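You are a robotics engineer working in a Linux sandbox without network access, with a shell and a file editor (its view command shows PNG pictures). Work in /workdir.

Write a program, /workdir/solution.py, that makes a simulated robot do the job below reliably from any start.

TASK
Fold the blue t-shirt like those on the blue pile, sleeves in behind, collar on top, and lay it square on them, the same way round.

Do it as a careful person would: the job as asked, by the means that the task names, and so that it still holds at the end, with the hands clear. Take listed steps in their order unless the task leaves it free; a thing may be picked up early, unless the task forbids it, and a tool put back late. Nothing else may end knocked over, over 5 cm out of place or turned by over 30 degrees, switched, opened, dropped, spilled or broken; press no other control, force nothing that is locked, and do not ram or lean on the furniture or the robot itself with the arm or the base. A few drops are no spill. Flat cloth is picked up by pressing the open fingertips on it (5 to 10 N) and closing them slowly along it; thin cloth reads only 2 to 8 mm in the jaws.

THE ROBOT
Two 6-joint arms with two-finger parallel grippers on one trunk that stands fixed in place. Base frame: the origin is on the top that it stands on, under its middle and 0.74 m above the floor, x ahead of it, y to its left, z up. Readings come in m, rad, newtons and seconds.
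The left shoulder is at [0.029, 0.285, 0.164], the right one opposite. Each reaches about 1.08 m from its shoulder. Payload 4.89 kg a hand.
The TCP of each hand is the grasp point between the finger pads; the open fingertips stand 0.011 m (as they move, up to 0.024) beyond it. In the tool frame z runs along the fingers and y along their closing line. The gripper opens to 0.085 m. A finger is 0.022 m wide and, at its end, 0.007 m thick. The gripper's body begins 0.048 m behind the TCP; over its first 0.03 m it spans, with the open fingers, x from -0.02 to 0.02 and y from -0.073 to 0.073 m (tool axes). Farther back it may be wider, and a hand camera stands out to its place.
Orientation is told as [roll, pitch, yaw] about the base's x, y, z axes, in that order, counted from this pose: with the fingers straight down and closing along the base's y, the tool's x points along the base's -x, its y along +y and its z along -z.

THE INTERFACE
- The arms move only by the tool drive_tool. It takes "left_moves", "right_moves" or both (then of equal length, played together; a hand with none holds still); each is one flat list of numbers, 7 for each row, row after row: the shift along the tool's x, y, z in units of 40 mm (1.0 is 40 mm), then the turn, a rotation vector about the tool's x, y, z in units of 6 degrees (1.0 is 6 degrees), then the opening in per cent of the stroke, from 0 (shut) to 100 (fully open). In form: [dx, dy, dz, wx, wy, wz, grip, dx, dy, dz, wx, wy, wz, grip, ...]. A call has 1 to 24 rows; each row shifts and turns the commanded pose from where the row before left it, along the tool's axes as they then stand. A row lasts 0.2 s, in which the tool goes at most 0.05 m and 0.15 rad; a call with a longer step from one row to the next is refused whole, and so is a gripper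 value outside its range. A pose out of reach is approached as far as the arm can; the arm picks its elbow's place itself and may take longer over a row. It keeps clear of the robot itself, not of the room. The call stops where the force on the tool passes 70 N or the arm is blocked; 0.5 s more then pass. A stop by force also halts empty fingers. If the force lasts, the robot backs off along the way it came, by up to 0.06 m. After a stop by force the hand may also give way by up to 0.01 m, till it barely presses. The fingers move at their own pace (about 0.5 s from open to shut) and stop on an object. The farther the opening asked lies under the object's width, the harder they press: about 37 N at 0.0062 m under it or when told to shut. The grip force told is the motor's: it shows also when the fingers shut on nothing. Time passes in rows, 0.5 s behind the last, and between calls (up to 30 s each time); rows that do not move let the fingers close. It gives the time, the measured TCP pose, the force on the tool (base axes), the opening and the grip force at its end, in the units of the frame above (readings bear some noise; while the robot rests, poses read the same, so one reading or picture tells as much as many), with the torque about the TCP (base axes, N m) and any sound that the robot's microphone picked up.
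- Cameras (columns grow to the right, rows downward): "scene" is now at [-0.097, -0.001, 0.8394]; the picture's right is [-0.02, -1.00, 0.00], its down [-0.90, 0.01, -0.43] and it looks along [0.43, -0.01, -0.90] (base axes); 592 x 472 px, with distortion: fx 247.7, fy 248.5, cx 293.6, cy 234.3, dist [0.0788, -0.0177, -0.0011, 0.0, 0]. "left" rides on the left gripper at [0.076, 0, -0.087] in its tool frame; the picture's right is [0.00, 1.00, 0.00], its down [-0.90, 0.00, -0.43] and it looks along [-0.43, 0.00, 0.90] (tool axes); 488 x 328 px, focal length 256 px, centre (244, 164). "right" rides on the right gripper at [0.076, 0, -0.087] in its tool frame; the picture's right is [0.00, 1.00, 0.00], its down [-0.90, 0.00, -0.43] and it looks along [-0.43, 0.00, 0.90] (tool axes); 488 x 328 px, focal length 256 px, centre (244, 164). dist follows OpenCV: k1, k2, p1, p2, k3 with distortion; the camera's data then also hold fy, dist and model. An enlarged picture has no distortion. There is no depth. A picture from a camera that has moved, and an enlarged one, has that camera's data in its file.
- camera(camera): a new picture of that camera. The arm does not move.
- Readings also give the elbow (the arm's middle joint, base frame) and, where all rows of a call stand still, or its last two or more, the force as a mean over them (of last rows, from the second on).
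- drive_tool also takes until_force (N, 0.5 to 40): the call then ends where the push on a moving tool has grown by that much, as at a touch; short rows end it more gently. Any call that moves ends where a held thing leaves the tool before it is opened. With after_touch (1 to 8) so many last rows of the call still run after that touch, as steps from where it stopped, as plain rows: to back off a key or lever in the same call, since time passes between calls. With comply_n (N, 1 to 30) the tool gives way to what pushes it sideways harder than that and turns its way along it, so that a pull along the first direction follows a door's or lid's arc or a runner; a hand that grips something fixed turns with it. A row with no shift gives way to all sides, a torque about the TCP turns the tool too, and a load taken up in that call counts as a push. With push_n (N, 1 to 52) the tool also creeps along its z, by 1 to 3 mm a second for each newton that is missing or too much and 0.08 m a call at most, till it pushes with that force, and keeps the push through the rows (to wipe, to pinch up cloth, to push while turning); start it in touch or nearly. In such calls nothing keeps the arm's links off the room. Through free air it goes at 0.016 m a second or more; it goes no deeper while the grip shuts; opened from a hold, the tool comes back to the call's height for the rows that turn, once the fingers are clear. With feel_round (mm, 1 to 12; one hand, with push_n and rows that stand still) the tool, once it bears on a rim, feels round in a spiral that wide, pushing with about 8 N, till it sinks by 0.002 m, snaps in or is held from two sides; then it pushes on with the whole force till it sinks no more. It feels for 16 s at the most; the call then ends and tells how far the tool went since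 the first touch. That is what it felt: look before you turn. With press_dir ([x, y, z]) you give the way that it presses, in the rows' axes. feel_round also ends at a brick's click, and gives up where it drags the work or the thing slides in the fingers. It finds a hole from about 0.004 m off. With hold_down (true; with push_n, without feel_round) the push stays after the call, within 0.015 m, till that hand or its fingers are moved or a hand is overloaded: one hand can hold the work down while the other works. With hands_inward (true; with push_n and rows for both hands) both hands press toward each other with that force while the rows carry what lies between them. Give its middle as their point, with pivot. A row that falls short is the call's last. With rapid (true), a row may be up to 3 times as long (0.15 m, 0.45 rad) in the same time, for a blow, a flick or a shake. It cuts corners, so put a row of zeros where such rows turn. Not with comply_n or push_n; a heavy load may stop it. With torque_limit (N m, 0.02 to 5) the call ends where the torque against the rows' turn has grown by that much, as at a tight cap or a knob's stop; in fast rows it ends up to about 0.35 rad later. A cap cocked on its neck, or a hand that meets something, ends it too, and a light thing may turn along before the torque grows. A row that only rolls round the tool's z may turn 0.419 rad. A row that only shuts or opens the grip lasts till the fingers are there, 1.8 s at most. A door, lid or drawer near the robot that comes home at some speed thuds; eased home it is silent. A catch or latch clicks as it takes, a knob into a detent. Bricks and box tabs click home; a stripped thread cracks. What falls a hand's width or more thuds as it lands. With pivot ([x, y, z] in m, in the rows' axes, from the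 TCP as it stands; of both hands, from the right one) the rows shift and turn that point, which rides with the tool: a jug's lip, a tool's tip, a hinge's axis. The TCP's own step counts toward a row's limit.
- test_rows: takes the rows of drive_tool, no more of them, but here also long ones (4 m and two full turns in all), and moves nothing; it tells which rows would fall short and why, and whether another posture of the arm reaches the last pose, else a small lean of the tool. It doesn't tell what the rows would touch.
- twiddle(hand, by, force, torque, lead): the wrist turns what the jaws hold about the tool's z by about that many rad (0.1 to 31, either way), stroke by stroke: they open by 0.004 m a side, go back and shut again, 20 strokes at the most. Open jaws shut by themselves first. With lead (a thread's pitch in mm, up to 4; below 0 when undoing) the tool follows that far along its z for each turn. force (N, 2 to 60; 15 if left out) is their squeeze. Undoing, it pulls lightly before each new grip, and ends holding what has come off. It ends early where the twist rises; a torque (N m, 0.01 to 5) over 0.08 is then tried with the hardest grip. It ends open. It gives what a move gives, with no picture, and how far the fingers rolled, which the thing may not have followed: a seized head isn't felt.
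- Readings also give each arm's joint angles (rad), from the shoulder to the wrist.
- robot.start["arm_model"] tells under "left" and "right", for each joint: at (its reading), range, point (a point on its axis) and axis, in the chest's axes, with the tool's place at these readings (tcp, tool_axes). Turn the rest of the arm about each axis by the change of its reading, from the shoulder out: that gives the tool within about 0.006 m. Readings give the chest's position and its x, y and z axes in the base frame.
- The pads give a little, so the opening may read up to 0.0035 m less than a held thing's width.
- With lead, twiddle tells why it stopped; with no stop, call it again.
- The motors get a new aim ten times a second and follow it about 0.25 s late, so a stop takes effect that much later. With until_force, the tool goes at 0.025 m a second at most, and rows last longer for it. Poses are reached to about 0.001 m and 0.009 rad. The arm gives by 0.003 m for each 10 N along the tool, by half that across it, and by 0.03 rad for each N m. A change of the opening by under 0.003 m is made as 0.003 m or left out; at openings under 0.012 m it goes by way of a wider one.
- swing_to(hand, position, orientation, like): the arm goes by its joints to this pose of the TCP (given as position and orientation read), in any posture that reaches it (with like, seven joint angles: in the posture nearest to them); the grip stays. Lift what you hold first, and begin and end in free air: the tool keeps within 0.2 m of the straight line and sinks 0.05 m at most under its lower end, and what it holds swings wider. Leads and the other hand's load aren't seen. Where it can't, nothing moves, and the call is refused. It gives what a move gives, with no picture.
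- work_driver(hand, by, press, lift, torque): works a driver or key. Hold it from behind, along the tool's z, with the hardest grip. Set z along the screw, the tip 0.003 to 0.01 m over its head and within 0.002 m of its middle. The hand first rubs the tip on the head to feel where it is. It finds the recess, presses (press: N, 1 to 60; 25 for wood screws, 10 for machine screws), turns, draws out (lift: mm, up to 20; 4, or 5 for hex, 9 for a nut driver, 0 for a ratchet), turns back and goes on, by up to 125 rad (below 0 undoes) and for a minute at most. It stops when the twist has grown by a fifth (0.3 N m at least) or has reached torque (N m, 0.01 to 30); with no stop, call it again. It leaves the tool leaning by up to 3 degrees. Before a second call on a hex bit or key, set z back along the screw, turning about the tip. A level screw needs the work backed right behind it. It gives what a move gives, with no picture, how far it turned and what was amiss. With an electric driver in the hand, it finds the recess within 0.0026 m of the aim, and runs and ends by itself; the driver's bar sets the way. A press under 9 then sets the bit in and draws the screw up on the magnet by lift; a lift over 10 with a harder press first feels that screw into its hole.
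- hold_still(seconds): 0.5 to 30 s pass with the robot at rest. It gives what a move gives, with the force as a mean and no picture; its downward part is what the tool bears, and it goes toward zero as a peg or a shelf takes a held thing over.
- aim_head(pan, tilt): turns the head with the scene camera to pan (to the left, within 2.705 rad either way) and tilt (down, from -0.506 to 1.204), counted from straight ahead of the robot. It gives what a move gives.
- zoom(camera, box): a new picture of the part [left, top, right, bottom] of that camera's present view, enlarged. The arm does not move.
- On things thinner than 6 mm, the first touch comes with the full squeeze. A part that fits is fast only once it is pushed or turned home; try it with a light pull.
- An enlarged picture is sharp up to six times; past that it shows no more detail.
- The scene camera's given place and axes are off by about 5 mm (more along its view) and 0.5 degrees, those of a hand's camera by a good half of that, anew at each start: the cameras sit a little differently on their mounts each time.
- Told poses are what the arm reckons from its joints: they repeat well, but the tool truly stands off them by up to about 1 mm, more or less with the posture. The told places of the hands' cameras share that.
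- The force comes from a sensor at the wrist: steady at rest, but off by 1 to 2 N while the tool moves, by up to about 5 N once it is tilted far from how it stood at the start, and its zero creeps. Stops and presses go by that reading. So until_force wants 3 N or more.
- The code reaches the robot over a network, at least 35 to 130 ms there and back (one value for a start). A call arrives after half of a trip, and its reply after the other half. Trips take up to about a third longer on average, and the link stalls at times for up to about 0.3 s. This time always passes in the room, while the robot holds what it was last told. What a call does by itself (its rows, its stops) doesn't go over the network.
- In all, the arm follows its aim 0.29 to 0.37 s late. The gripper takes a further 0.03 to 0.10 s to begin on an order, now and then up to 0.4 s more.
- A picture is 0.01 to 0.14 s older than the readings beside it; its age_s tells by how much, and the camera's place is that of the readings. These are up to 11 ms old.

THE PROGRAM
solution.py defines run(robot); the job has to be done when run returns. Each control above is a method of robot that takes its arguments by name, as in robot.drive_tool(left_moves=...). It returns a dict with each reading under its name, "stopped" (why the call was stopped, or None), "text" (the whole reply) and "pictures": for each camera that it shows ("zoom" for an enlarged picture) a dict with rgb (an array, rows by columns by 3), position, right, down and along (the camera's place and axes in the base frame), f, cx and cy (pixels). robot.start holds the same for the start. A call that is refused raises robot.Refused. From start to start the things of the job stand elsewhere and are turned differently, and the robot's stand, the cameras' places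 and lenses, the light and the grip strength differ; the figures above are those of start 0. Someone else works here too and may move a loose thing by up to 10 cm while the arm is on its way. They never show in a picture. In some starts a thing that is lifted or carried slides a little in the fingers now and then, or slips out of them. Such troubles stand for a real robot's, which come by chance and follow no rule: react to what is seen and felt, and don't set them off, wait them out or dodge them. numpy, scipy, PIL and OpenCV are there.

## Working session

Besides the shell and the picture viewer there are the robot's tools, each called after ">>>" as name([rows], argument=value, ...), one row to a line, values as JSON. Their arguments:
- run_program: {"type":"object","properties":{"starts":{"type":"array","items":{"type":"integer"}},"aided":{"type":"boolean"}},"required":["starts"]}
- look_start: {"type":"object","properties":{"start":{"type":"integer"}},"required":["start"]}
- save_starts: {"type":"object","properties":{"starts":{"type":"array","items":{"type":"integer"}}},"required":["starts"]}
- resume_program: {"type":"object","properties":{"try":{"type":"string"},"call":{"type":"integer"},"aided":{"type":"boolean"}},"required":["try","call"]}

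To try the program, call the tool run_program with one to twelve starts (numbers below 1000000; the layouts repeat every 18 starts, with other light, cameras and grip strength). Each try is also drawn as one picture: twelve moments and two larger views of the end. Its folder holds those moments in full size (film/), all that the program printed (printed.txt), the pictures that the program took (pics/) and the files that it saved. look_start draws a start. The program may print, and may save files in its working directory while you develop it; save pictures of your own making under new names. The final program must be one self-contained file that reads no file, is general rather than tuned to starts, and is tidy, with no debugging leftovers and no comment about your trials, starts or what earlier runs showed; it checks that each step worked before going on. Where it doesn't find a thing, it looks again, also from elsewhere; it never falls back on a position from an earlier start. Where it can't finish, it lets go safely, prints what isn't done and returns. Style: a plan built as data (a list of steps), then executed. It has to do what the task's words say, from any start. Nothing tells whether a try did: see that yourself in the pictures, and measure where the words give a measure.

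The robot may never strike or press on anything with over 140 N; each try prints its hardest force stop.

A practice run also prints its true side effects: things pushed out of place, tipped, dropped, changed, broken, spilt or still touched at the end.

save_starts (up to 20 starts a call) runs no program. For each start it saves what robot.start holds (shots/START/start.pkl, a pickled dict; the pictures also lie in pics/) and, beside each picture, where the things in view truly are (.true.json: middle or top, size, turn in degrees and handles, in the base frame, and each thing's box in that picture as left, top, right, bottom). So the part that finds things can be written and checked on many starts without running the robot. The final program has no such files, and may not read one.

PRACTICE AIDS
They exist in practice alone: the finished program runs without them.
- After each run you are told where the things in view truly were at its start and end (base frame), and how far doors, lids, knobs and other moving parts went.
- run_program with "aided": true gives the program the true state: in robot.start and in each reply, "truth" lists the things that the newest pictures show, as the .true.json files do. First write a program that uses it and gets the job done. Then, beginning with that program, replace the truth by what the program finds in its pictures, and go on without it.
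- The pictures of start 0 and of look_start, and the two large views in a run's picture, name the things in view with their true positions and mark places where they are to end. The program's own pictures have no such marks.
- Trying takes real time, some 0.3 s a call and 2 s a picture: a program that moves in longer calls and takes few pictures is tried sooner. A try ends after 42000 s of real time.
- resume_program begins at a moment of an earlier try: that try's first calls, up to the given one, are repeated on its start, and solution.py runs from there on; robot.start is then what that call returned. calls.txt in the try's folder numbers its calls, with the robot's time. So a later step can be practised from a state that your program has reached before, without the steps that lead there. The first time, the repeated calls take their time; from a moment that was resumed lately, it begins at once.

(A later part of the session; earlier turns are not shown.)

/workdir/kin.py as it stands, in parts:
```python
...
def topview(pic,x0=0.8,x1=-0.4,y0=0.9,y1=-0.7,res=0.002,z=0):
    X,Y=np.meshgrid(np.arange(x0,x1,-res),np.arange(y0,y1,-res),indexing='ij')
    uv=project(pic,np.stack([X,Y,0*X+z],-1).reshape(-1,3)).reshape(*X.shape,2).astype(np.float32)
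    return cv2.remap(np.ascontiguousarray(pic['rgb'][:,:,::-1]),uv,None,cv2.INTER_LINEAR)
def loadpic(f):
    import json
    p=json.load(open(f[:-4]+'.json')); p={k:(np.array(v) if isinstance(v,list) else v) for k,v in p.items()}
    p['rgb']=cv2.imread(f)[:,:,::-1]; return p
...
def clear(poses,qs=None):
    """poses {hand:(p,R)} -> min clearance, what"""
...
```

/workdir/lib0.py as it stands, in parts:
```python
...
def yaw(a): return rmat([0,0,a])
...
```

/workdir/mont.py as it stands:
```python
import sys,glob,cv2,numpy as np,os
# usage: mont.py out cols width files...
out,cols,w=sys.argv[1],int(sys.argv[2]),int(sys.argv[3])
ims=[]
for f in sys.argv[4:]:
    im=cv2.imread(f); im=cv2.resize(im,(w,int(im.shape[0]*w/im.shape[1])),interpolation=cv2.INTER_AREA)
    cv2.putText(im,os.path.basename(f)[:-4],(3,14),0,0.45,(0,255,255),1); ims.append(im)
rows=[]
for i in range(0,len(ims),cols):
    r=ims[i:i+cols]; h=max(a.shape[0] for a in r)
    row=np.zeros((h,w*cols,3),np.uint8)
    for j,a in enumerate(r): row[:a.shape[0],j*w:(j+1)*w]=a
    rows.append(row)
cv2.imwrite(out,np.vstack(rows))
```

>>> run_program(starts=[5,6], aided=true)

```text
start 5: the program ran to its end; ended at 25 s after 25 calls; force stops 0; side effects: none; picture: runs/004_start5/film.png
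truly, at the start (base frame, m): blue t-shirt middle [0.309, -0.005, 0.002], its own corners (two of the hem, then the upper outer ends) [[0.54, -0.172, 0.002], [0.54, 0.161, 0.002], [0.194, 0.247, 0.003], [0.194, -0.257, 0.003]], the middle of its top edge [0.106, -0.005, 0.002], 100% lying open; folded blue t-shirt middle [0.396, 0.384, 0.031], turned 84.0 degrees; folded blue t-shirt middle [0.386, 0.386, 0.01], turned 81.0 degrees
truly, at the end (base frame, m): blue t-shirt middle [0.468, 0.012, 0.007], its own corners (two of the hem, then the upper outer ends) [[0.431, -0.22, 0.002], [0.505, -0.216, 0.002], [0.433, 0.123, 0.005], [0.527, 0.12, 0.001]], the middle of its top edge [0.459, 0.212, 0.002], 55% lying open; folded blue t-shirt middle [0.396, 0.384, 0.031], turned 84.0 degrees; folded blue t-shirt middle [0.386, 0.386, 0.01], turned 81.0 degrees
wall 09:58:30 5
above t=6.4 (21) | l p[0.1237, 0.0924, 0.0285] o[0.0, 0.0, 0.0] F[-0.4, -0.5, 0.6] gap 0.0308 gf 0 | r p[0.5258, 0.0915, 0.0282] o[0.0, -0.0, 3.14] F[-0.5, 0.0, 0.2] gap 0.0308 gf 0
shut t=9.6 (110) | l p[0.1244, 0.0915, 0.0262] o[-0.0, -0.0, 0.0] F[-0.1, -1.0, 8.3] gap 0.0032 gf 28 | r p[0.5268, 0.0918, 0.0263] o[-0.0, 0.0, 3.14] F[-0.7, -1.3, 6.3] gap 0.0037 gf 28
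 t=14.2 (266) | l p[0.5818, 0.2026, 0.396] o[0.0, 0.0, -1.57] F[-0.6, -0.8, 0.0] gap 0.0028 gf 28 | r p[0.5815, -0.202, 0.3978] o[0.0, 0.0, 1.58] F[-0.8, 0.8, -0.4] gap 0.0037 gf 28
   truth [0.585, 0.014, 0.255] [[0.59, -0.221, 0.125], [0.596, -0.215, 0.318], [0.591, 0.132, 0.229], [0.586, 0.12, 0.032]] neck [0.589, 0.215, 0.281] top 0.385 open 0.12
 t=17.4 (333) | l p[0.3282, 0.2041, 0.2108] o[0.0, 0.0, -1.57] F[0.0, -0.9, 0.0] gap 0.0028 gf 27 | r p[0.3293, -0.2022, 0.2103] o[0.0, 0.0, 1.57] F[-0.3, 1.0, -0.6] gap 0.0037 gf 28
   truth [0.36, 0.015, 0.085] [[0.428, -0.219, 0.002], [0.347, -0.214, 0.131], [0.355, 0.133, 0.046], [0.523, 0.12, 0.005]] neck [0.336, 0.216, 0.096] top 0.197 open 0.39
 t=19.7 (399) | l p[0.4599, 0.2028, 0.1294] o[-0.0, 0.0, -1.57] F[-0.4, -1.0, 0.4] gap 0.0028 gf 28 | r p[0.4602, -0.2036, 0.1294] o[0.0, 0.0, 1.57] F[-0.8, 0.4, -0.1] gap 0.0037 gf 28
   truth [0.432, 0.014, 0.036] [[0.428, -0.22, 0.002], [0.466, -0.216, 0.05], [0.429, 0.126, 0.005], [0.522, 0.12, 0.005]] neck [0.437, 0.215, 0.018] top 0.117 open 0.37
 t=22.0 (549) | l p[0.5496, 0.2029, 0.0352] o[-0.0, 0.0, -1.57] F[-0.9, -0.6, 0.4] gap 0.0028 gf 28 | r p[0.5505, -0.2044, 0.0355] o[0.0, 0.0, 1.57] F[-1.2, 0.8, 0.5] gap 0.0037 gf 27
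   truth [0.468, 0.013, 0.007] [[0.431, -0.22, 0.002], [0.505, -0.217, 0.001], [0.433, 0.123, 0.005], [0.527, 0.121, 0.001]] neck [0.459, 0.213, 0.002] top 0.023 open 0.54
 t=24.7 (635) | l p[0.5494, 0.2637, 0.1849] o[-0.0, 0.0, -1.57] F[0.3, 0.5, -0.1] gap 0.0340 gf 0 | r p[0.55, -0.2638, 0.1856] o[0.0, 0.0, 1.57] F[-0.7, 0.3, -0.5] gap 0.0336 gf 0
   truth [0.468, 0.012, 0.007] [[0.431, -0.22, 0.002], [0.505, -0.216, 0.002], [0.433, 0.123, 0.005], [0.527, 0.12, 0.001]] neck [0.459, 0.212, 0.002] top 0.021 open 0.55
wall 10:09:10

start 6: the program ran to its end; ended at 27 s after 25 calls; force stops 0; side effects: none; picture: runs/004_start6/film.png
truly, at the start (base frame, m): blue t-shirt middle [0.309, -0.005, 0.002], its own corners (two of the hem, then the upper outer ends) [[0.54, -0.172, 0.002], [0.54, 0.161, 0.002], [0.194, 0.247, 0.003], [0.194, -0.257, 0.003]], the middle of its top edge [0.106, -0.005, 0.002], 100% lying open; folded blue t-shirt middle [0.377, 0.37, 0.031], turned 86.0 degrees; folded blue t-shirt middle [0.367, 0.371, 0.01], turned 83.0 degrees
truly, at the end (base frame, m): blue t-shirt middle [0.449, -0.006, 0.008], its own corners (two of the hem, then the upper outer ends) [[0.412, -0.23, 0.002], [0.464, -0.235, 0.002], [0.431, 0.108, 0.005], [0.513, 0.099, 0.001]], the middle of its top edge [0.456, 0.192, 0.002], 54% lying open; folded blue t-shirt middle [0.377, 0.37, 0.031], turned 86.0 degrees; folded blue t-shirt middle [0.367, 0.371, 0.01], turned 83.0 degrees
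wall 09:58:30 6
above t=6.5 (19) | l p[0.1232, 0.0926, 0.0299] o[0.0, 0.0, 0.0] F[-0.1, 0.1, 0.5] gap 0.0308 gf 0 | r p[0.5265, 0.0926, 0.029] o[-0.0, 0.0, 3.14] F[0.0, 0.2, 0.4] gap 0.0304 gf 0
shut t=9.4 (94) | l p[0.1241, 0.092, 0.0263] o[-0.01, 0.0, 0.0] F[-0.6, -1.5, 5.2] gap 0.0032 gf 36 | r p[0.5266, 0.0931, 0.0262] o[-0.0, 0.0, 3.14] F[1.1, 0.0, 6.0] gap 0.0036 gf 36
 t=14.5 (217) | l p[0.6302, 0.2018, 0.397] o[0.0, 0.01, -1.57] F[-0.4, -0.8, -0.8] gap 0.0027 gf 36 | r p[0.6306, -0.2032, 0.3967] o[0.0, 0.0, 1.57] F[-0.2, 0.9, -0.6] gap 0.0036 gf 36
   truth [0.624, 0.014, 0.256] [[0.613, -0.219, 0.124], [0.642, -0.215, 0.317], [0.646, 0.131, 0.231], [0.582, 0.123, 0.038]] neck [0.625, 0.216, 0.282] top 0.384 open 0.14
 t=18.3 (306) | l p[0.3092, 0.203, 0.2104] o[-0.0, -0.0, -1.57] F[0.4, -0.6, -0.4] gap 0.0027 gf 36 | r p[0.3109, -0.2034, 0.2087] o[-0.0, 0.0, 1.57] F[0.2, 0.4, -0.5] gap 0.0036 gf 36
   truth [0.341, 0.015, 0.085] [[0.413, -0.217, 0.002], [0.328, -0.215, 0.13], [0.336, 0.132, 0.046], [0.501, 0.124, 0.001]] neck [0.316, 0.216, 0.097] top 0.197 open 0.39
 t=20.9 (356) | l p[0.4403, 0.203, 0.1306] o[0.0, 0.0, -1.57] F[-0.3, -0.4, 0.0] gap 0.0027 gf 36 | r p[0.44, -0.2025, 0.1303] o[0.0, 0.0, 1.57] F[0.0, 1.0, -0.1] gap 0.0036 gf 36
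   truth [0.413, 0.015, 0.036] [[0.413, -0.217, 0.002], [0.447, -0.215, 0.051], [0.414, 0.128, 0.004], [0.501, 0.125, 0.001]] neck [0.415, 0.217, 0.021] top 0.118 open 0.38
 t=23.6 (516) | l p[0.5295, 0.203, 0.0348] o[0.0, 0.0, -1.57] F[-0.7, -0.3, 0.0] gap 0.0027 gf 36 | r p[0.5298, -0.2029, 0.0347] o[0.0, -0.01, 1.57] F[0.3, 0.8, 0.6] gap 0.0036 gf 36
   truth [0.449, 0.015, 0.008] [[0.419, -0.216, 0.002], [0.484, -0.214, 0.002], [0.422, 0.128, 0.005], [0.504, 0.125, 0.001]] neck [0.441, 0.215, 0.002] top 0.023 open 0.54
 t=26.5 (642) | l p[0.5297, 0.2633, 0.1854] o[0.0, -0.0, -1.57] F[0.0, 0.0, -0.4] gap 0.0335 gf 0 | r p[0.5299, -0.2625, 0.1851] o[0.0, -0.01, 1.58] F[-0.2, 0.5, -0.3] gap 0.0344 gf 0
   truth [0.449, -0.006, 0.008] [[0.412, -0.23, 0.002], [0.464, -0.235, 0.002], [0.431, 0.108, 0.005], [0.513, 0.099, 0.001]] neck [0.456, 0.192, 0.002] top 0.024 open 0.54
wall 10:09:17
```

```bash
cd /workdir; for R in $(ls -d runs/* | tail -2); do echo $R; cut -c1-230 $R/printed.txt; done; python3 mont.py my/m.png 3 590 $(for R in $(ls -d runs/* | tail -2); do ls $R/pics/*zoom.png; done)
```

```text
runs/004_start5
wall 09:58:30 5
above t=6.4 (21) | l p[0.1237, 0.0924, 0.0285] o[0.0, 0.0, 0.0] F[-0.4, -0.5, 0.6] gap 0.0308 gf 0 | r p[0.5258, 0.0915, 0.0282] o[0.0, -0.0, 3.14] F[-0.5, 0.0, 0.2] gap 0.0308 gf 0
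shut t=9.6 (110) | l p[0.1244, 0.0915, 0.0262] o[-0.0, -0.0, 0.0] F[-0.1, -1.0, 8.3] gap 0.0032 gf 28 | r p[0.5268, 0.0918, 0.0263] o[-0.0, 0.0, 3.14] F[-0.7, -1.3, 6.3] gap 0.0037 gf 28
 t=14.2 (266) | l p[0.5818, 0.2026, 0.396] o[0.0, 0.0, -1.57] F[-0.6, -0.8, 0.0] gap 0.0028 gf 28 | r p[0.5815, -0.202, 0.3978] o[0.0, 0.0, 1.58] F[-0.8, 0.8, -0.4] gap 0.0037 gf 28
   truth [0.585, 0.014, 0.255] [[0.59, -0.221, 0.125], [0.596, -0.215, 0.318], [0.591, 0.132, 0.229], [0.586, 0.12, 0.032]] neck [0.589, 0.215, 0.281] top 0.385 open 0.12
 t=17.4 (333) | l p[0.3282, 0.2041, 0.2108] o[0.0, 0.0, -1.57] F[0.0, -0.9, 0.0] gap 0.0028 gf 27 | r p[0.3293, -0.2022, 0.2103] o[0.0, 0.0, 1.57] F[-0.3, 1.0, -0.6] gap 0.0037 gf 28
   truth [0.36, 0.015, 0.085] [[0.428, -0.219, 0.002], [0.347, -0.214, 0.131], [0.355, 0.133, 0.046], [0.523, 0.12, 0.005]] neck [0.336, 0.216, 0.096] top 0.197 open 0.39
 t=19.7 (399) | l p[0.4599, 0.2028, 0.1294] o[-0.0, 0.0, -1.57] F[-0.4, -1.0, 0.4] gap 0.0028 gf 28 | r p[0.4602, -0.2036, 0.1294] o[0.0, 0.0, 1.57] F[-0.8, 0.4, -0.1] gap 0.0037 gf 28
   truth [0.432, 0.014, 0.036] [[0.428, -0.22, 0.002], [0.466, -0.216, 0.05], [0.429, 0.126, 0.005], [0.522, 0.12, 0.005]] neck [0.437, 0.215, 0.018] top 0.117 open 0.37
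 t=22.0 (549) | l p[0.5496, 0.2029, 0.0352] o[-0.0, 0.0, -1.57] F[-0.9, -0.6, 0.4] gap 0.0028 gf 28 | r p[0.5505, -0.2044, 0.0355] o[0.0, 0.0, 1.57] F[-1.2, 0.8, 0.5] gap 0.0037 gf 27
   truth [0.468, 0.013, 0.007] [[0.431, -0.22, 0.002], [0.505, -0.217, 0.001], [0.433, 0.123, 0.005], [0.527, 0.121, 0.001]] neck [0.459, 0.213, 0.002] top 0.023 open 0.54
 t=24.7 (635) | l p[0.5494, 0.2637, 0.1849] o[-0.0, 0.0, -1.57] F[0.3, 0.5, -0.1] gap 0.0340 gf 0 | r p[0.55, -0.2638, 0.1856] o[0.0, 0.0, 1.57] F[-0.7, 0.3, -0.5] gap 0.0336 gf 0
   truth [0.468, 0.012, 0.007] [[0.431, -0.22, 0.002], [0.505, -0.216, 0.002], [0.433, 0.123, 0.005], [0.527, 0.12, 0.001]] neck [0.459, 0.212, 0.002] top 0.021 open 0.55
wall 10:09:10
runs/004_start6
wall 09:58:30 6
above t=6.5 (19) | l p[0.1232, 0.0926, 0.0299] o[0.0, 0.0, 0.0] F[-0.1, 0.1, 0.5] gap 0.0308 gf 0 | r p[0.5265, 0.0926, 0.029] o[-0.0, 0.0, 3.14] F[0.0, 0.2, 0.4] gap 0.0304 gf 0
shut t=9.4 (94) | l p[0.1241, 0.092, 0.0263] o[-0.01, 0.0, 0.0] F[-0.6, -1.5, 5.2] gap 0.0032 gf 36 | r p[0.5266, 0.0931, 0.0262] o[-0.0, 0.0, 3.14] F[1.1, 0.0, 6.0] gap 0.0036 gf 36
 t=14.5 (217) | l p[0.6302, 0.2018, 0.397] o[0.0, 0.01, -1.57] F[-0.4, -0.8, -0.8] gap 0.0027 gf 36 | r p[0.6306, -0.2032, 0.3967] o[0.0, 0.0, 1.57] F[-0.2, 0.9, -0.6] gap 0.0036 gf 36
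   truth [0.624, 0.014, 0.256] [[0.613, -0.219, 0.124], [0.642, -0.215, 0.317], [0.646, 0.131, 0.231], [0.582, 0.123, 0.038]] neck [0.625, 0.216, 0.282] top 0.384 open 0.14
 t=18.3 (306) | l p[0.3092, 0.203, 0.2104] o[-0.0, -0.0, -1.57] F[0.4, -0.6, -0.4] gap 0.0027 gf 36 | r p[0.3109, -0.2034, 0.2087] o[-0.0, 0.0, 1.57] F[0.2, 0.4, -0.5] gap 0.0036 gf 36
   truth [0.341, 0.015, 0.085] [[0.413, -0.217, 0.002], [0.328, -0.215, 0.13], [0.336, 0.132, 0.046], [0.501, 0.124, 0.001]] neck [0.316, 0.216, 0.097] top 0.197 open 0.39
 t=20.9 (356) | l p[0.4403, 0.203, 0.1306] o[0.0, 0.0, -1.57] F[-0.3, -0.4, 0.0] gap 0.0027 gf 36 | r p[0.44, -0.2025, 0.1303] o[0.0, 0.0, 1.57] F[0.0, 1.0, -0.1] gap 0.0036 gf 36
   truth [0.413, 0.015, 0.036] [[0.413, -0.217, 0.002], [0.447, -0.215, 0.051], [0.414, 0.128, 0.004], [0.501, 0.125, 0.001]] neck [0.415, 0.217, 0.021] top 0.118 open 0.38
 t=23.6 (516) | l p[0.5295, 0.203, 0.0348] o[0.0, 0.0, -1.57] F[-0.7, -0.3, 0.0] gap 0.0027 gf 36 | r p[0.5298, -0.2029, 0.0347] o[0.0, -0.01, 1.57] F[0.3, 0.8, 0.6] gap 0.0036 gf 36
   truth [0.449, 0.015, 0.008] [[0.419, -0.216, 0.002], [0.484, -0.214, 0.002], [0.422, 0.128, 0.005], [0.504, 0.125, 0.001]] neck [0.441, 0.215, 0.002] top 0.023 open 0.54
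 t=26.5 (642) | l p[0.5297, 0.2633, 0.1854] o[0.0, -0.0, -1.57] F[0.0, 0.0, -0.4] gap 0.0335 gf 0 | r p[0.5299, -0.2625, 0.1851] o[0.0, -0.01, 1.58] F[-0.2, 0.5, -0.3] gap 0.0344 gf 0
   truth [0.449, -0.006, 0.008] [[0.412, -0.23, 0.002], [0.464, -0.235, 0.002], [0.431, 0.108, 0.005], [0.513, 0.099, 0.001]] neck [0.456, 0.192, 0.002] top 0.024 open 0.54
wall 10:09:17
```

View /workdir/my/m.png

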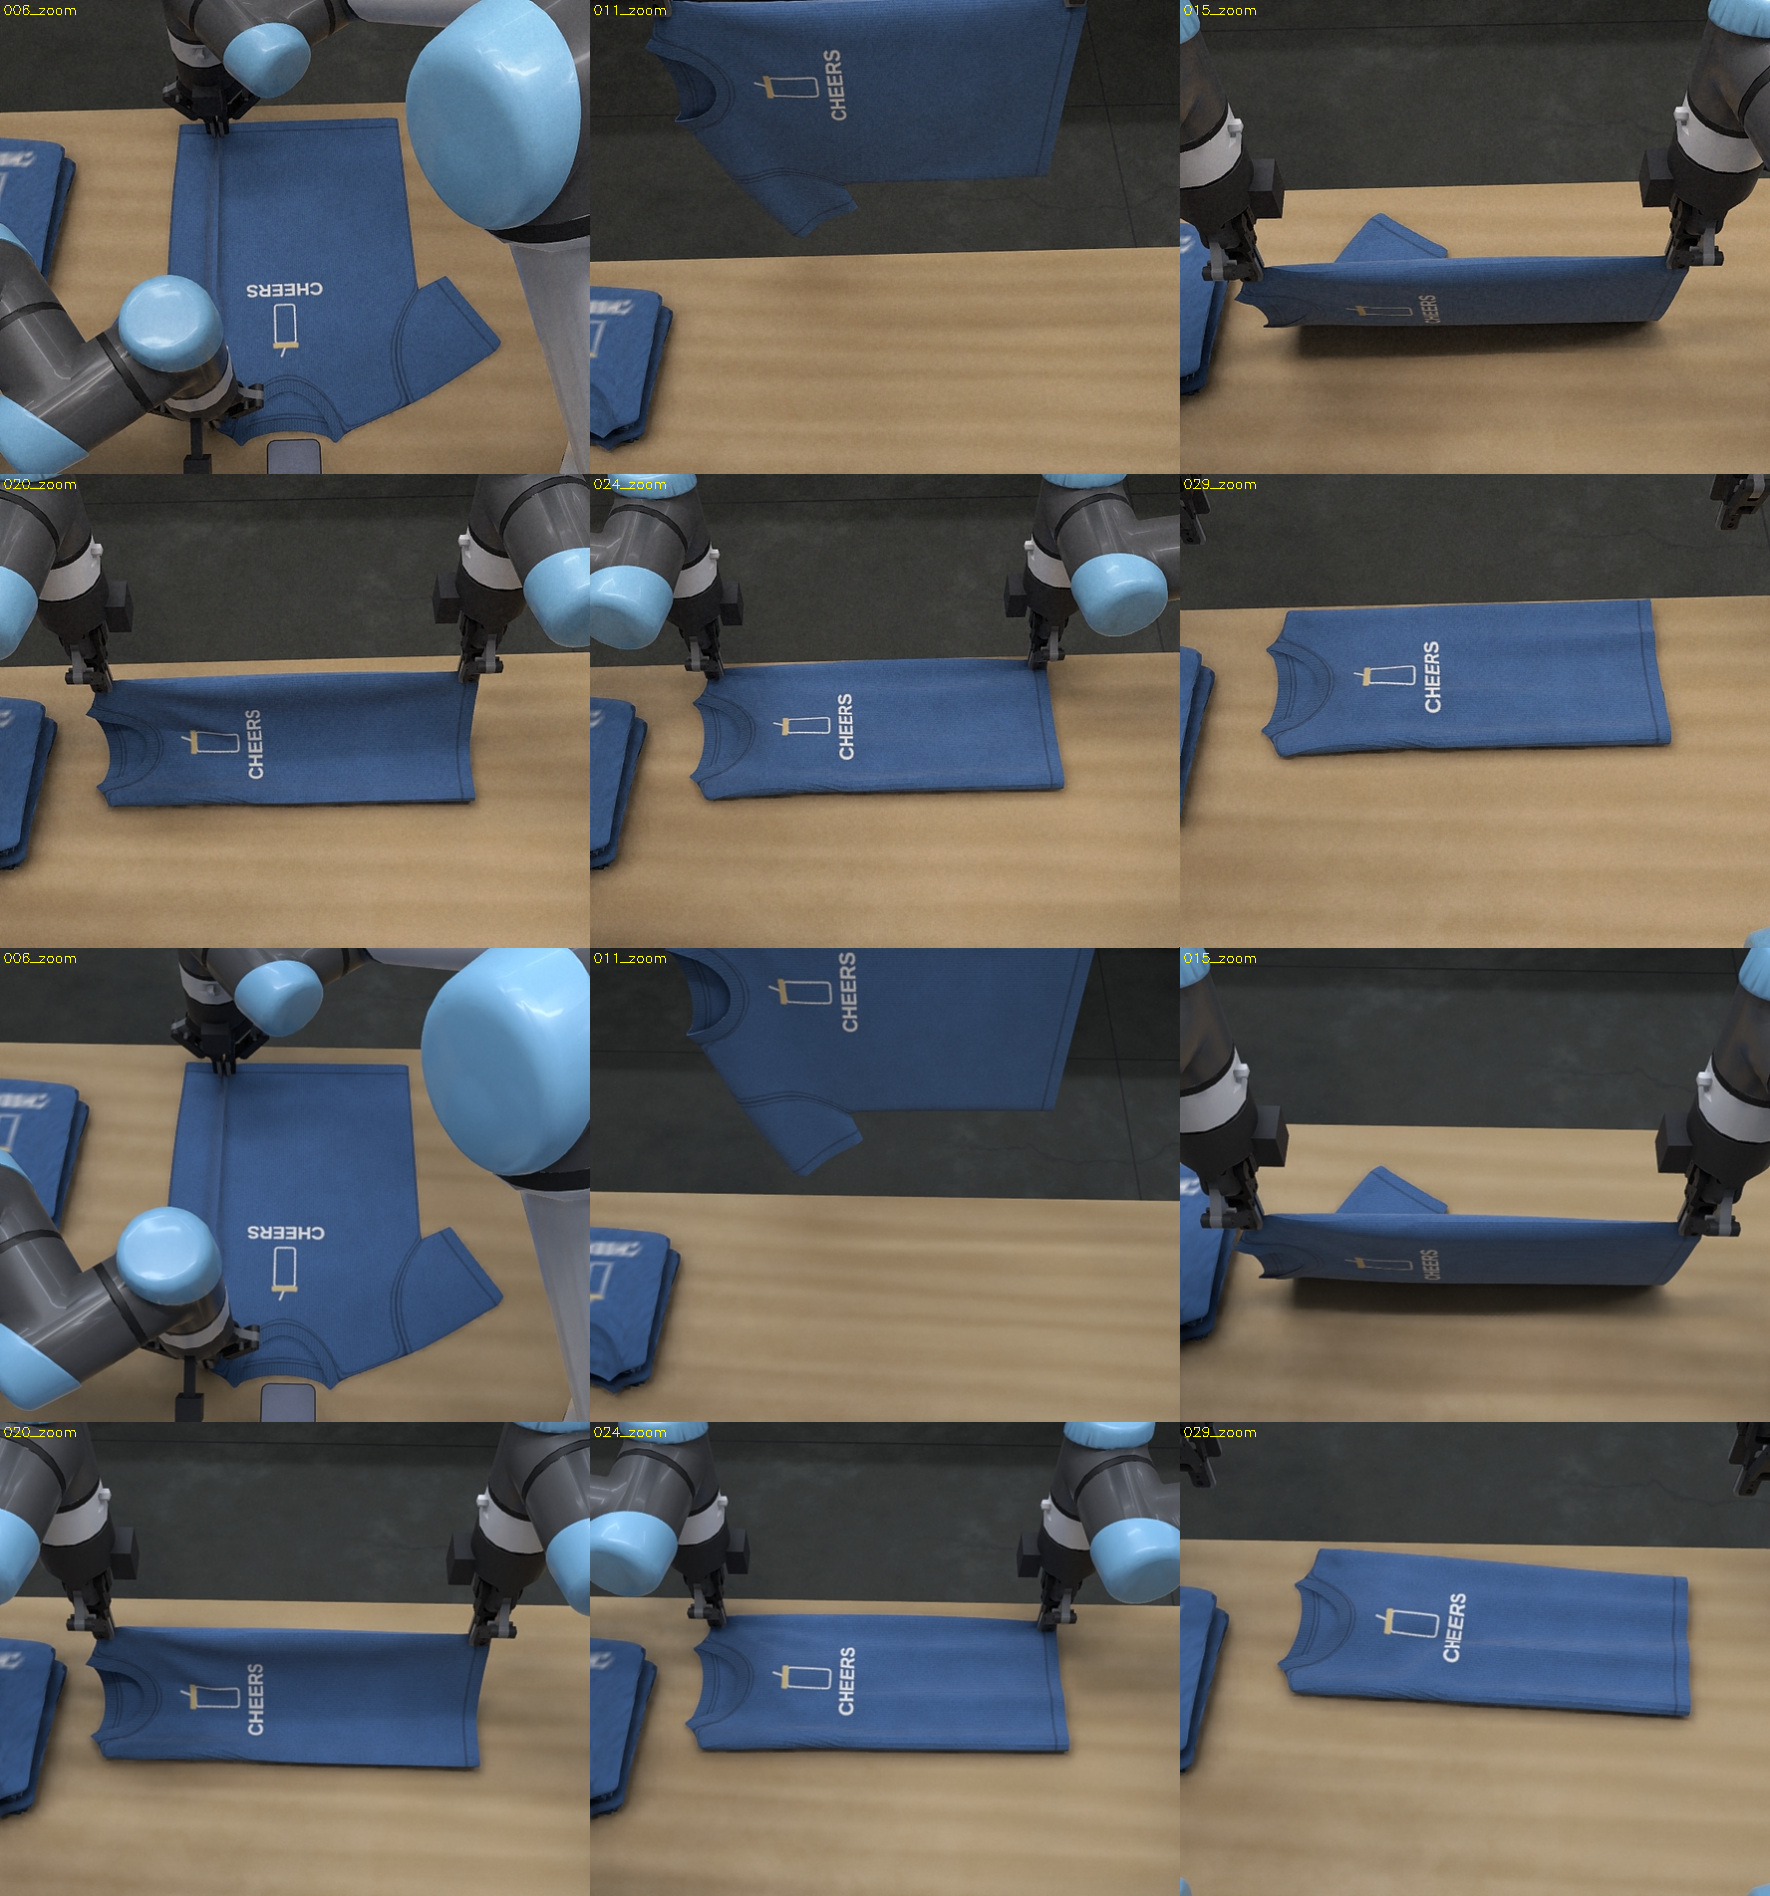

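```bash
cd /workdir; cat > k2.py <<'EOF'
from kin import *
import json,sys
piles=[]
for i in range(18):
    t=[t for t in json.load(open(f'shots/{i}/pics/000_scene.true.json'))['things'] if 'yaw' in t and t['centre'][2]>0.02][0]
    piles.append((np.array(t['centre'])*[1,1,0],np.radians(t['yaw']-90)))
def hand(h,a,tilt,lean):
    # a: pile direction. tilt: wrist toward far side; lean: wrist outward
    ex=np.array([np.cos(a),np.sin(a),0]); ey=np.array([-np.sin(a),np.cos(a),0]); s=1 if h=='left' else -1
    return Rot.from_rotvec(ey*tilt).as_matrix()@Rot.from_rotvec(-s*ex*lean).as_matrix()@yaw(a-s*np.pi/2)
if __name__=='__main__':
  for i in (0,1,3,10,13,14,15,16):
    c,a=piles[i]; ex=np.array([np.cos(a),np.sin(a),0]); ey=np.array([-np.sin(a),np.cos(a),0])
    print(i,c,round(np.degrees(a)))
    for d,z in ((-0.11,0.29),(-0.02,0.2),(0.11,0.08)):
        best=[]
        for tl in (0,0.4,0.7,1.0):
          for tr_ in (0,0.4,0.7):
            for lr in (0,0.4):
              p=c+d*ex+[0,0,z]
              o,Q=clear({'left':(p+0.075*ey,hand('left',a,tl,0)),'right':(p-0.075*ey,hand('right',a,tr_,lr))},{'left':[0,-.2,0,2.1,1.9,1.57,-1.5],'right':[1.1,0.6,0,1.0,1.6,1.57,-.5]})
              best.append((round(o[0][0],3),tl,tr_,lr,o[0][1]))
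        best.sort(reverse=True); print('   ',d,[(float(b[0]),*b[1:]) for b in best[:3]])
EOF
time python3 k2.py
```

```text
0 [0.402 0.343 0.   ] -5
    -0.11 [(0.102, 1.0, 0.7, 0.4, 'left sh table'), (0.102, 0.7, 0.7, 0.4, 'left sh table'), (0.102, 0.7, 0.4, 0.4, 'left sh table')]
    -0.02 [(0.102, 1.0, 0.7, 0.4, 'left sh table'), (0.102, 1.0, 0.4, 0.4, 'left sh table'), (0.102, 0.7, 0.7, 0.4, 'left sh table')]
    0.11 [(0.102, 0.4, 0.4, 0.4, 'left sh table'), (0.102, 0.4, 0, 0.4, 'left sh table'), (0.102, 0, 0.4, 0.4, 'left sh table')]
1 [0.316 0.467 0.   ] 19
    -0.11 [(0.045, 0.7, 0.4, 0.4, 'Lup Rfing'), (0.044, 0.7, 0.7, 0.4, 'Lup Rfing'), (0.037, 1.0, 0.7, 0.4, 'Lup Rfing')]
    -0.02 [(0.078, 1.0, 0.7, 0.4, 'right up mast'), (0.078, 0.7, 0.7, 0.4, 'right up mast'), (0.078, 0.4, 0.7, 0.4, 'right up mast')]
    0.11 [(0.068, 1.0, 0, 0.4, 'right el mast'), (0.068, 0.7, 0, 0.4, 'right el mast'), (0.068, 0.4, 0, 0.4, 'right el mast')]
3 [0.305 0.371 0.   ] -4
    -0.11 [(0.036, 0.7, 0.4, 0.4, 'Lup Rfing'), (0.035, 0.7, 0.7, 0.4, 'Lup Rfing'), (0.033, 0.7, 0.7, 0, 'Lup Rfing')]
    -0.02 [(0.09, 1.0, 0.7, 0.4, 'Lsh Rfing'), (0.084, 0.7, 0.4, 0.4, 'Lsh Rfing'), (0.082, 0.7, 0.7, 0.4, 'Lsh Rfing')]
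    0.11 [(0.102, 0.4, 0.4, 0.4, 'left sh table'), (0.102, 0, 0.4, 0.4, 'left sh table'), (0.1, 0.7, 0.4, 0.4, 'left grip table')]
10 [0.299 0.445 0.   ] -9
    -0.11 [(0.028, 0.7, 0.7, 0.4, 'Lup Rcam'), (0.021, 1.0, 0.7, 0.4, 'Lup Rcam'), (0.021, 0.4, 0.7, 0.4, 'Lup Rcam')]
    -0.02 [(0.07, 1.0, 0.7, 0.4, 'right el mast'), (0.07, 0.7, 0.7, 0.4, 'right el mast'), (0.059, 0.4, 0.7, 0.4, 'Lsh Rfing')]
    0.11 [(0.096, 0.7, 0.7, 0.4, 'right grip table'), (0.096, 0.4, 0.7, 0.4, 'right grip table'), (0.096, 0, 0.7, 0.4, 'right grip table')]
13 [0.356 0.4   0.   ] 26
    -0.11 [(0.086, 1.0, 0.7, 0.4, 'right el mast'), (0.085, 1.0, 0.4, 0.4, 'right el mast'), (0.084, 1.0, 0, 0.4, 'Lup Rgrip')]
    -0.02 [(0.1, 1.0, 0.7, 0.4, 'right up mast'), (0.1, 0.7, 0.7, 0.4, 'right up mast'), (0.1, 0.4, 0.7, 0.4, 'right up mast')]
    0.11 [(0.098, 0.7, 0, 0.4, 'right el mast'), (0.098, 0.4, 0, 0.4, 'right el mast'), (0.098, 0, 0, 0.4, 'right el mast')]
14 [0.411 0.4   0.   ] -13
    -0.11 [(0.087, 1.0, 0.7, 0.4, 'right el mast'), (0.087, 0.7, 0.7, 0.4, 'right el mast'), (0.087, 0.4, 0.7, 0.4, 'right el mast')]
    -0.02 [(0.102, 1.0, 0.7, 0.4, 'left sh table'), (0.102, 0.7, 0.7, 0.4, 'left sh table'), (0.102, 0.4, 0.7, 0.4, 'left sh table')]
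    0.11 [(0.102, 0.4, 0.4, 0.4, 'left sh table'), (0.102, 0.4, 0, 0.4, 'left sh table'), (0.102, 0, 0.4, 0.4, 'left sh table')]
15 [0.35  0.389 0.   ] 23
    -0.11 [(0.087, 1.0, 0.7, 0.4, 'left self up fing'), (0.087, 1.0, 0.4, 0.4, 'left self up fing'), (0.077, 1.0, 0, 0.4, 'Lup Rgrip')]
    -0.02 [(0.1, 1.0, 0.7, 0.4, 'right el mast'), (0.1, 0.7, 0.7, 0.4, 'right el mast'), (0.097, 0.4, 0.7, 0.4, 'left el wall')]
    0.11 [(0.102, 0.4, 0.4, 0.4, 'left sh table'), (0.102, 0, 0.4, 0.4, 'left sh table'), (0.1, 0.7, 0.4, 0.4, 'left grip table')]
16 [0.324 0.398 0.   ] -13
    -0.11 [(0.056, 0.7, 0.7, 0.4, 'Lup Rfing'), (0.052, 0.7, 0.4, 0.4, 'Lup Rgrip'), (0.05, 1.0, 0.7, 0.4, 'Lup Rgrip')]
    -0.02 [(0.09, 1.0, 0.7, 0.4, 'right el mast'), (0.09, 0.7, 0.7, 0.4, 'right el mast'), (0.085, 0.4, 0.7, 0.4, 'Lsh Rfing')]
    0.11 [(0.102, 0.4, 0.4, 0.4, 'left sh table'), (0.102, 0, 0.4, 0.4, 'left sh table'), (0.1, 0.7, 0.4, 0.4, 'left grip table')]
real	0m8.202s
user	0m8.254s
sys	0m0.044s
```

```bash
cd /workdir; cat > tv.py <<'EOF'
import sys
from kin import *
def grid(im,x0,y0,res,step=0.05):
    im=im.copy()
    for x in np.arange(-0.2,0.8,step):
        r=int(round((x0-x)/res))
        if 0<=r<im.shape[0]: im[r,::4]=(0,255,255); cv2.putText(im,'%.2f'%x,(2,r-2),0,0.35,(0,255,255))
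    for y in np.arange(-0.6,0.8,step):
        c=int(round((y0-y)/res))
        if 0<=c<im.shape[1]: im[::4,c]=(0,255,255); cv2.putText(im,'%.2f'%y,(c-12,10),0,0.35,(0,255,255))
    return im
if __name__=='__main__':
    x0,x1,y0,y1,res,z=map(float,sys.argv[1].split(',')); cols=int(sys.argv[2])
    ims=[grid(topview(loadpic(f),x0,x1,y0,y1,res,z),x0,y0,res) for f in sys.argv[3:]]
    while len(ims)%cols: ims.append(0*ims[0])
    cv2.imwrite('my/m.png',np.vstack([np.hstack(ims[i:i+cols]) for i in range(0,len(ims),cols)]))
EOF
P=runs/004_start5/pics; ls $P/*.png | tail -4; python3 tv.py 0.62,0.3,0.28,-0.28,0.001,0.008 3 $P/029_zoom.png $P/027_left.png $P/028_right.png; cp my/m.png my/a.png; python3 mont.py my/b.png 4 420 $P/009_left.png $P/013_left.png $P/014_right.png $P/019_right.png; python3 mont.py my/m.png 1 1680 my/a.png my/b.png
```

```text
runs/004_start5/pics/024_zoom.png
runs/004_start5/pics/026_left.png
runs/004_start5/pics/027_right.png
runs/004_start5/pics/029_zoom.pngTraceback (most recent call last):
  File "/workdir/tv.py", line 14, in <module>
    ims=[grid(topview(loadpic(f),x0,x1,y0,y1,res,z),x0,y0,res) for f in sys.argv[3:]]
                      ~~~~~~~^^^
  File "/workdir/kin.py", line 31, in loadpic
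    p=json.load(open(f[:-4]+'.json')); p={k:(np.array(v) if isinstance(v,list) else v) for k,v in p.items()}
                ~~~~^^^^^^^^^^^^^^^^
FileNotFoundError: [Errno 2] No such file or directory: 'runs/004_start5/pics/027_left.json'
```

View /workdir/my/m.png

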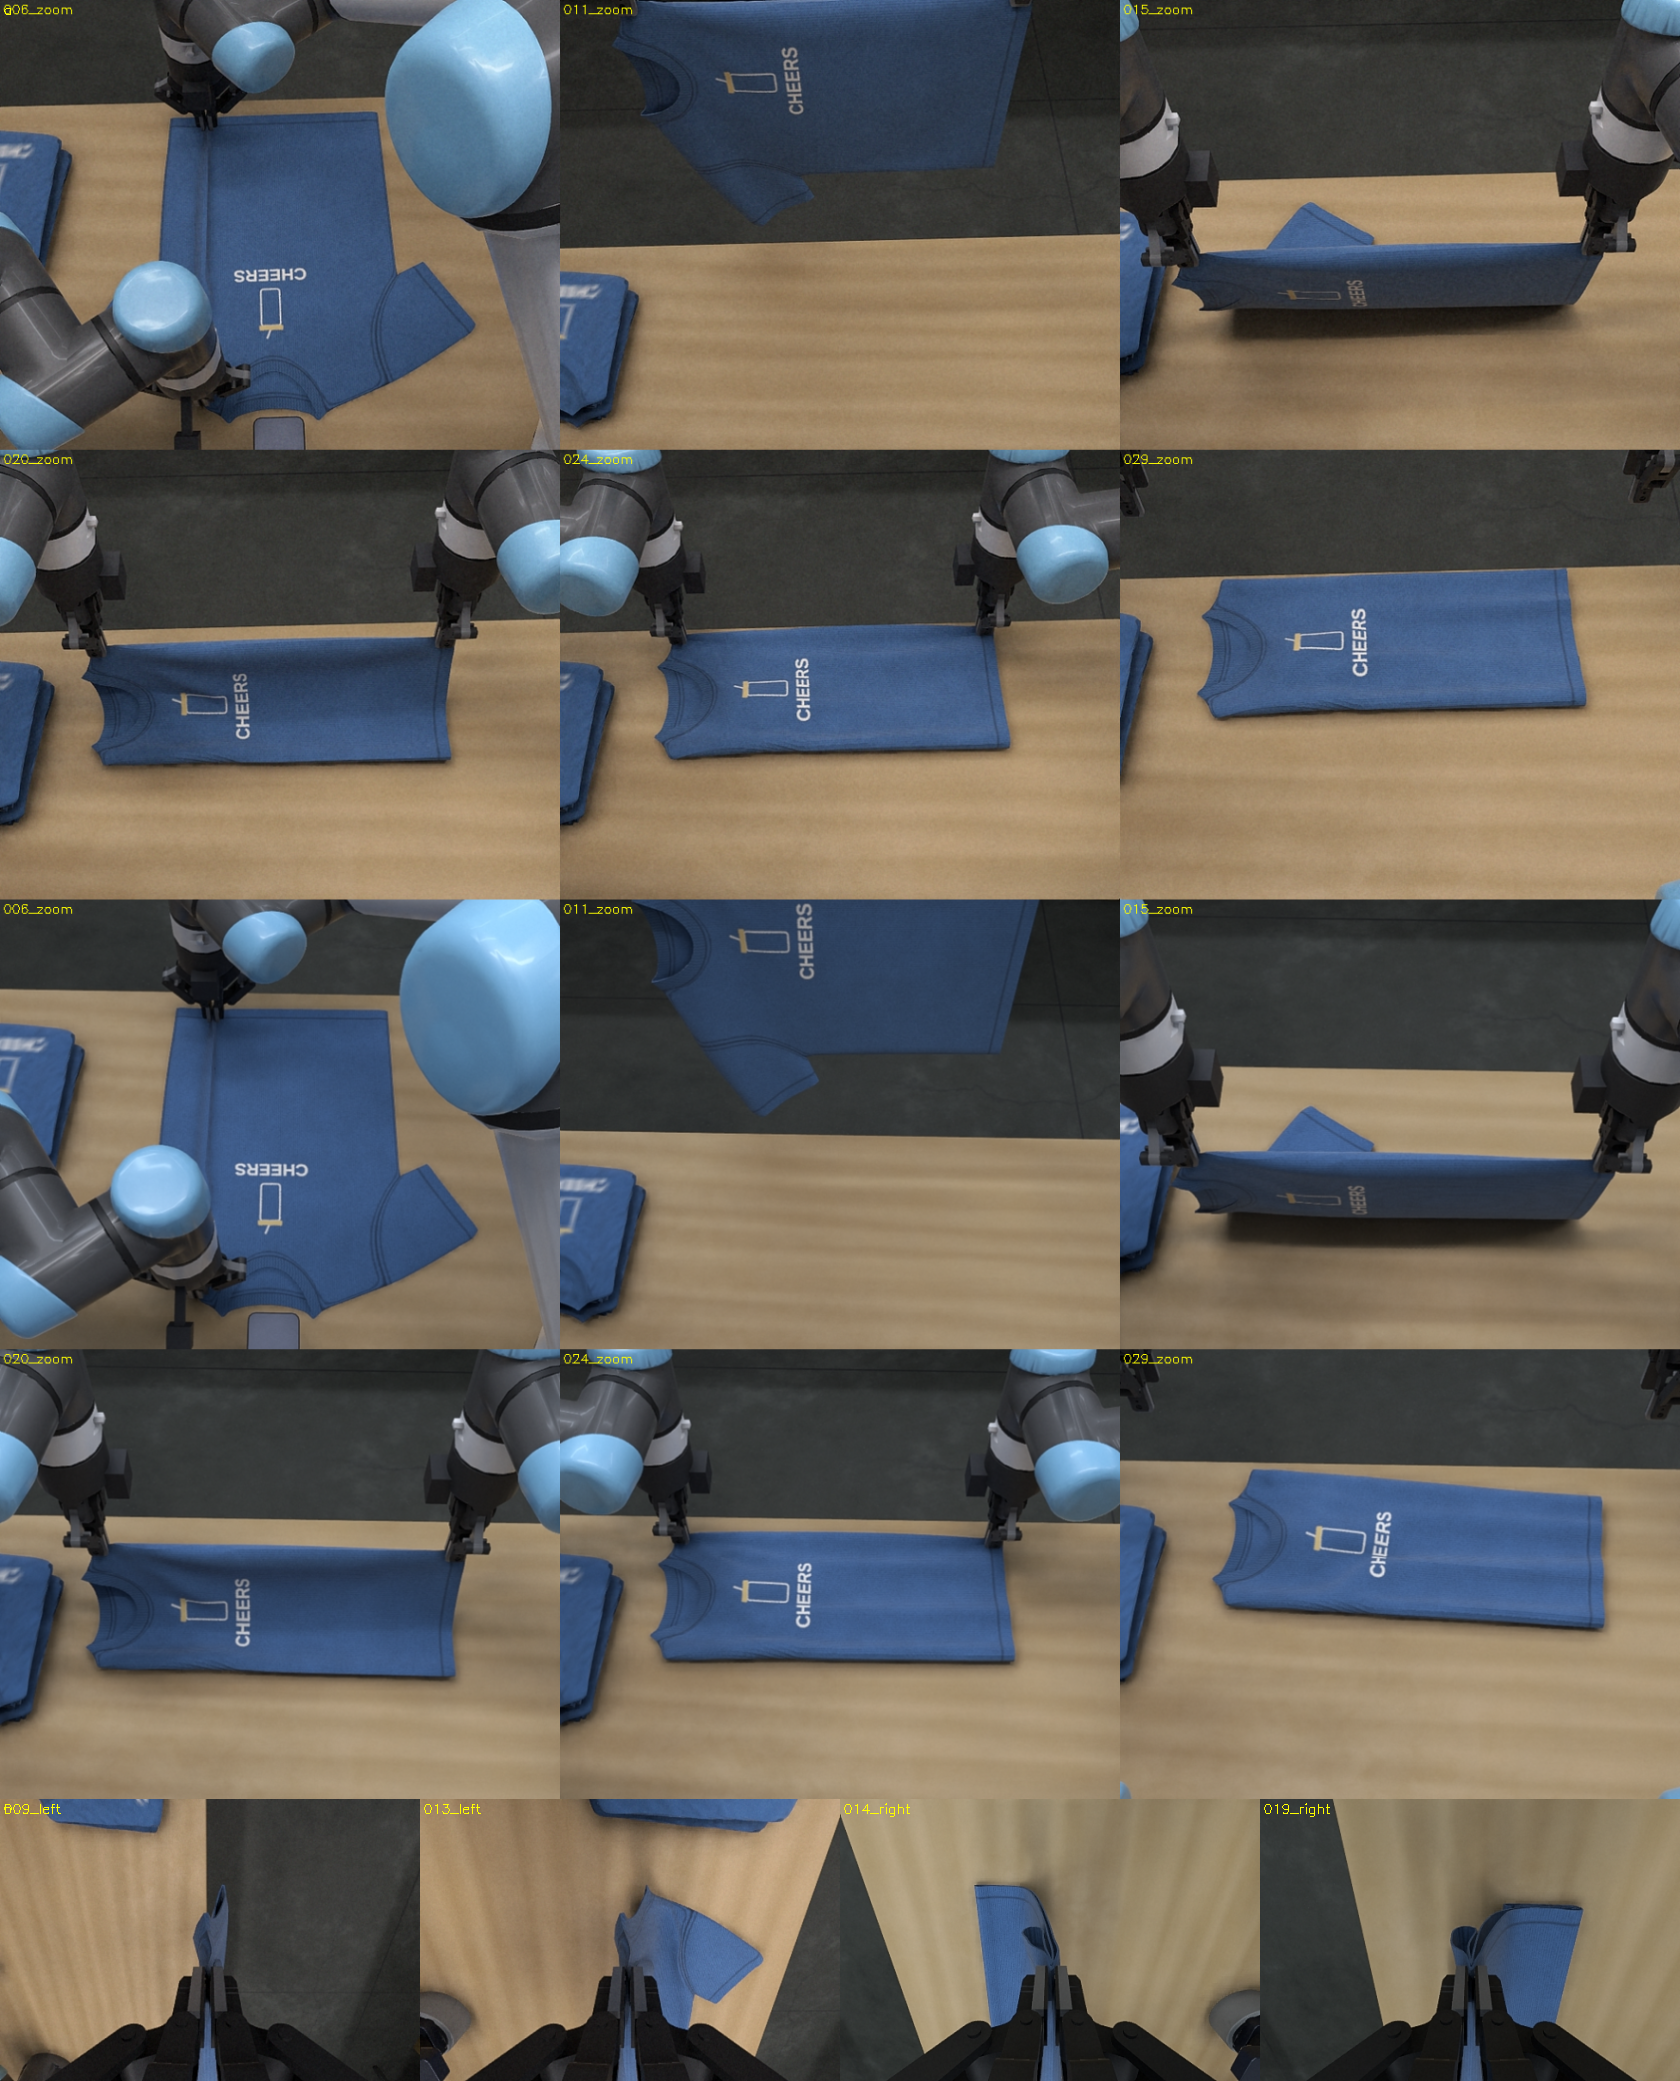

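```bash
cd /workdir; P=runs/004_start5/pics; python3 tv.py 0.62,0.3,0.28,-0.28,0.001,0.008 3 $P/029_zoom.png $P/026_left.png $P/027_right.png
```

```text
(no output)
```

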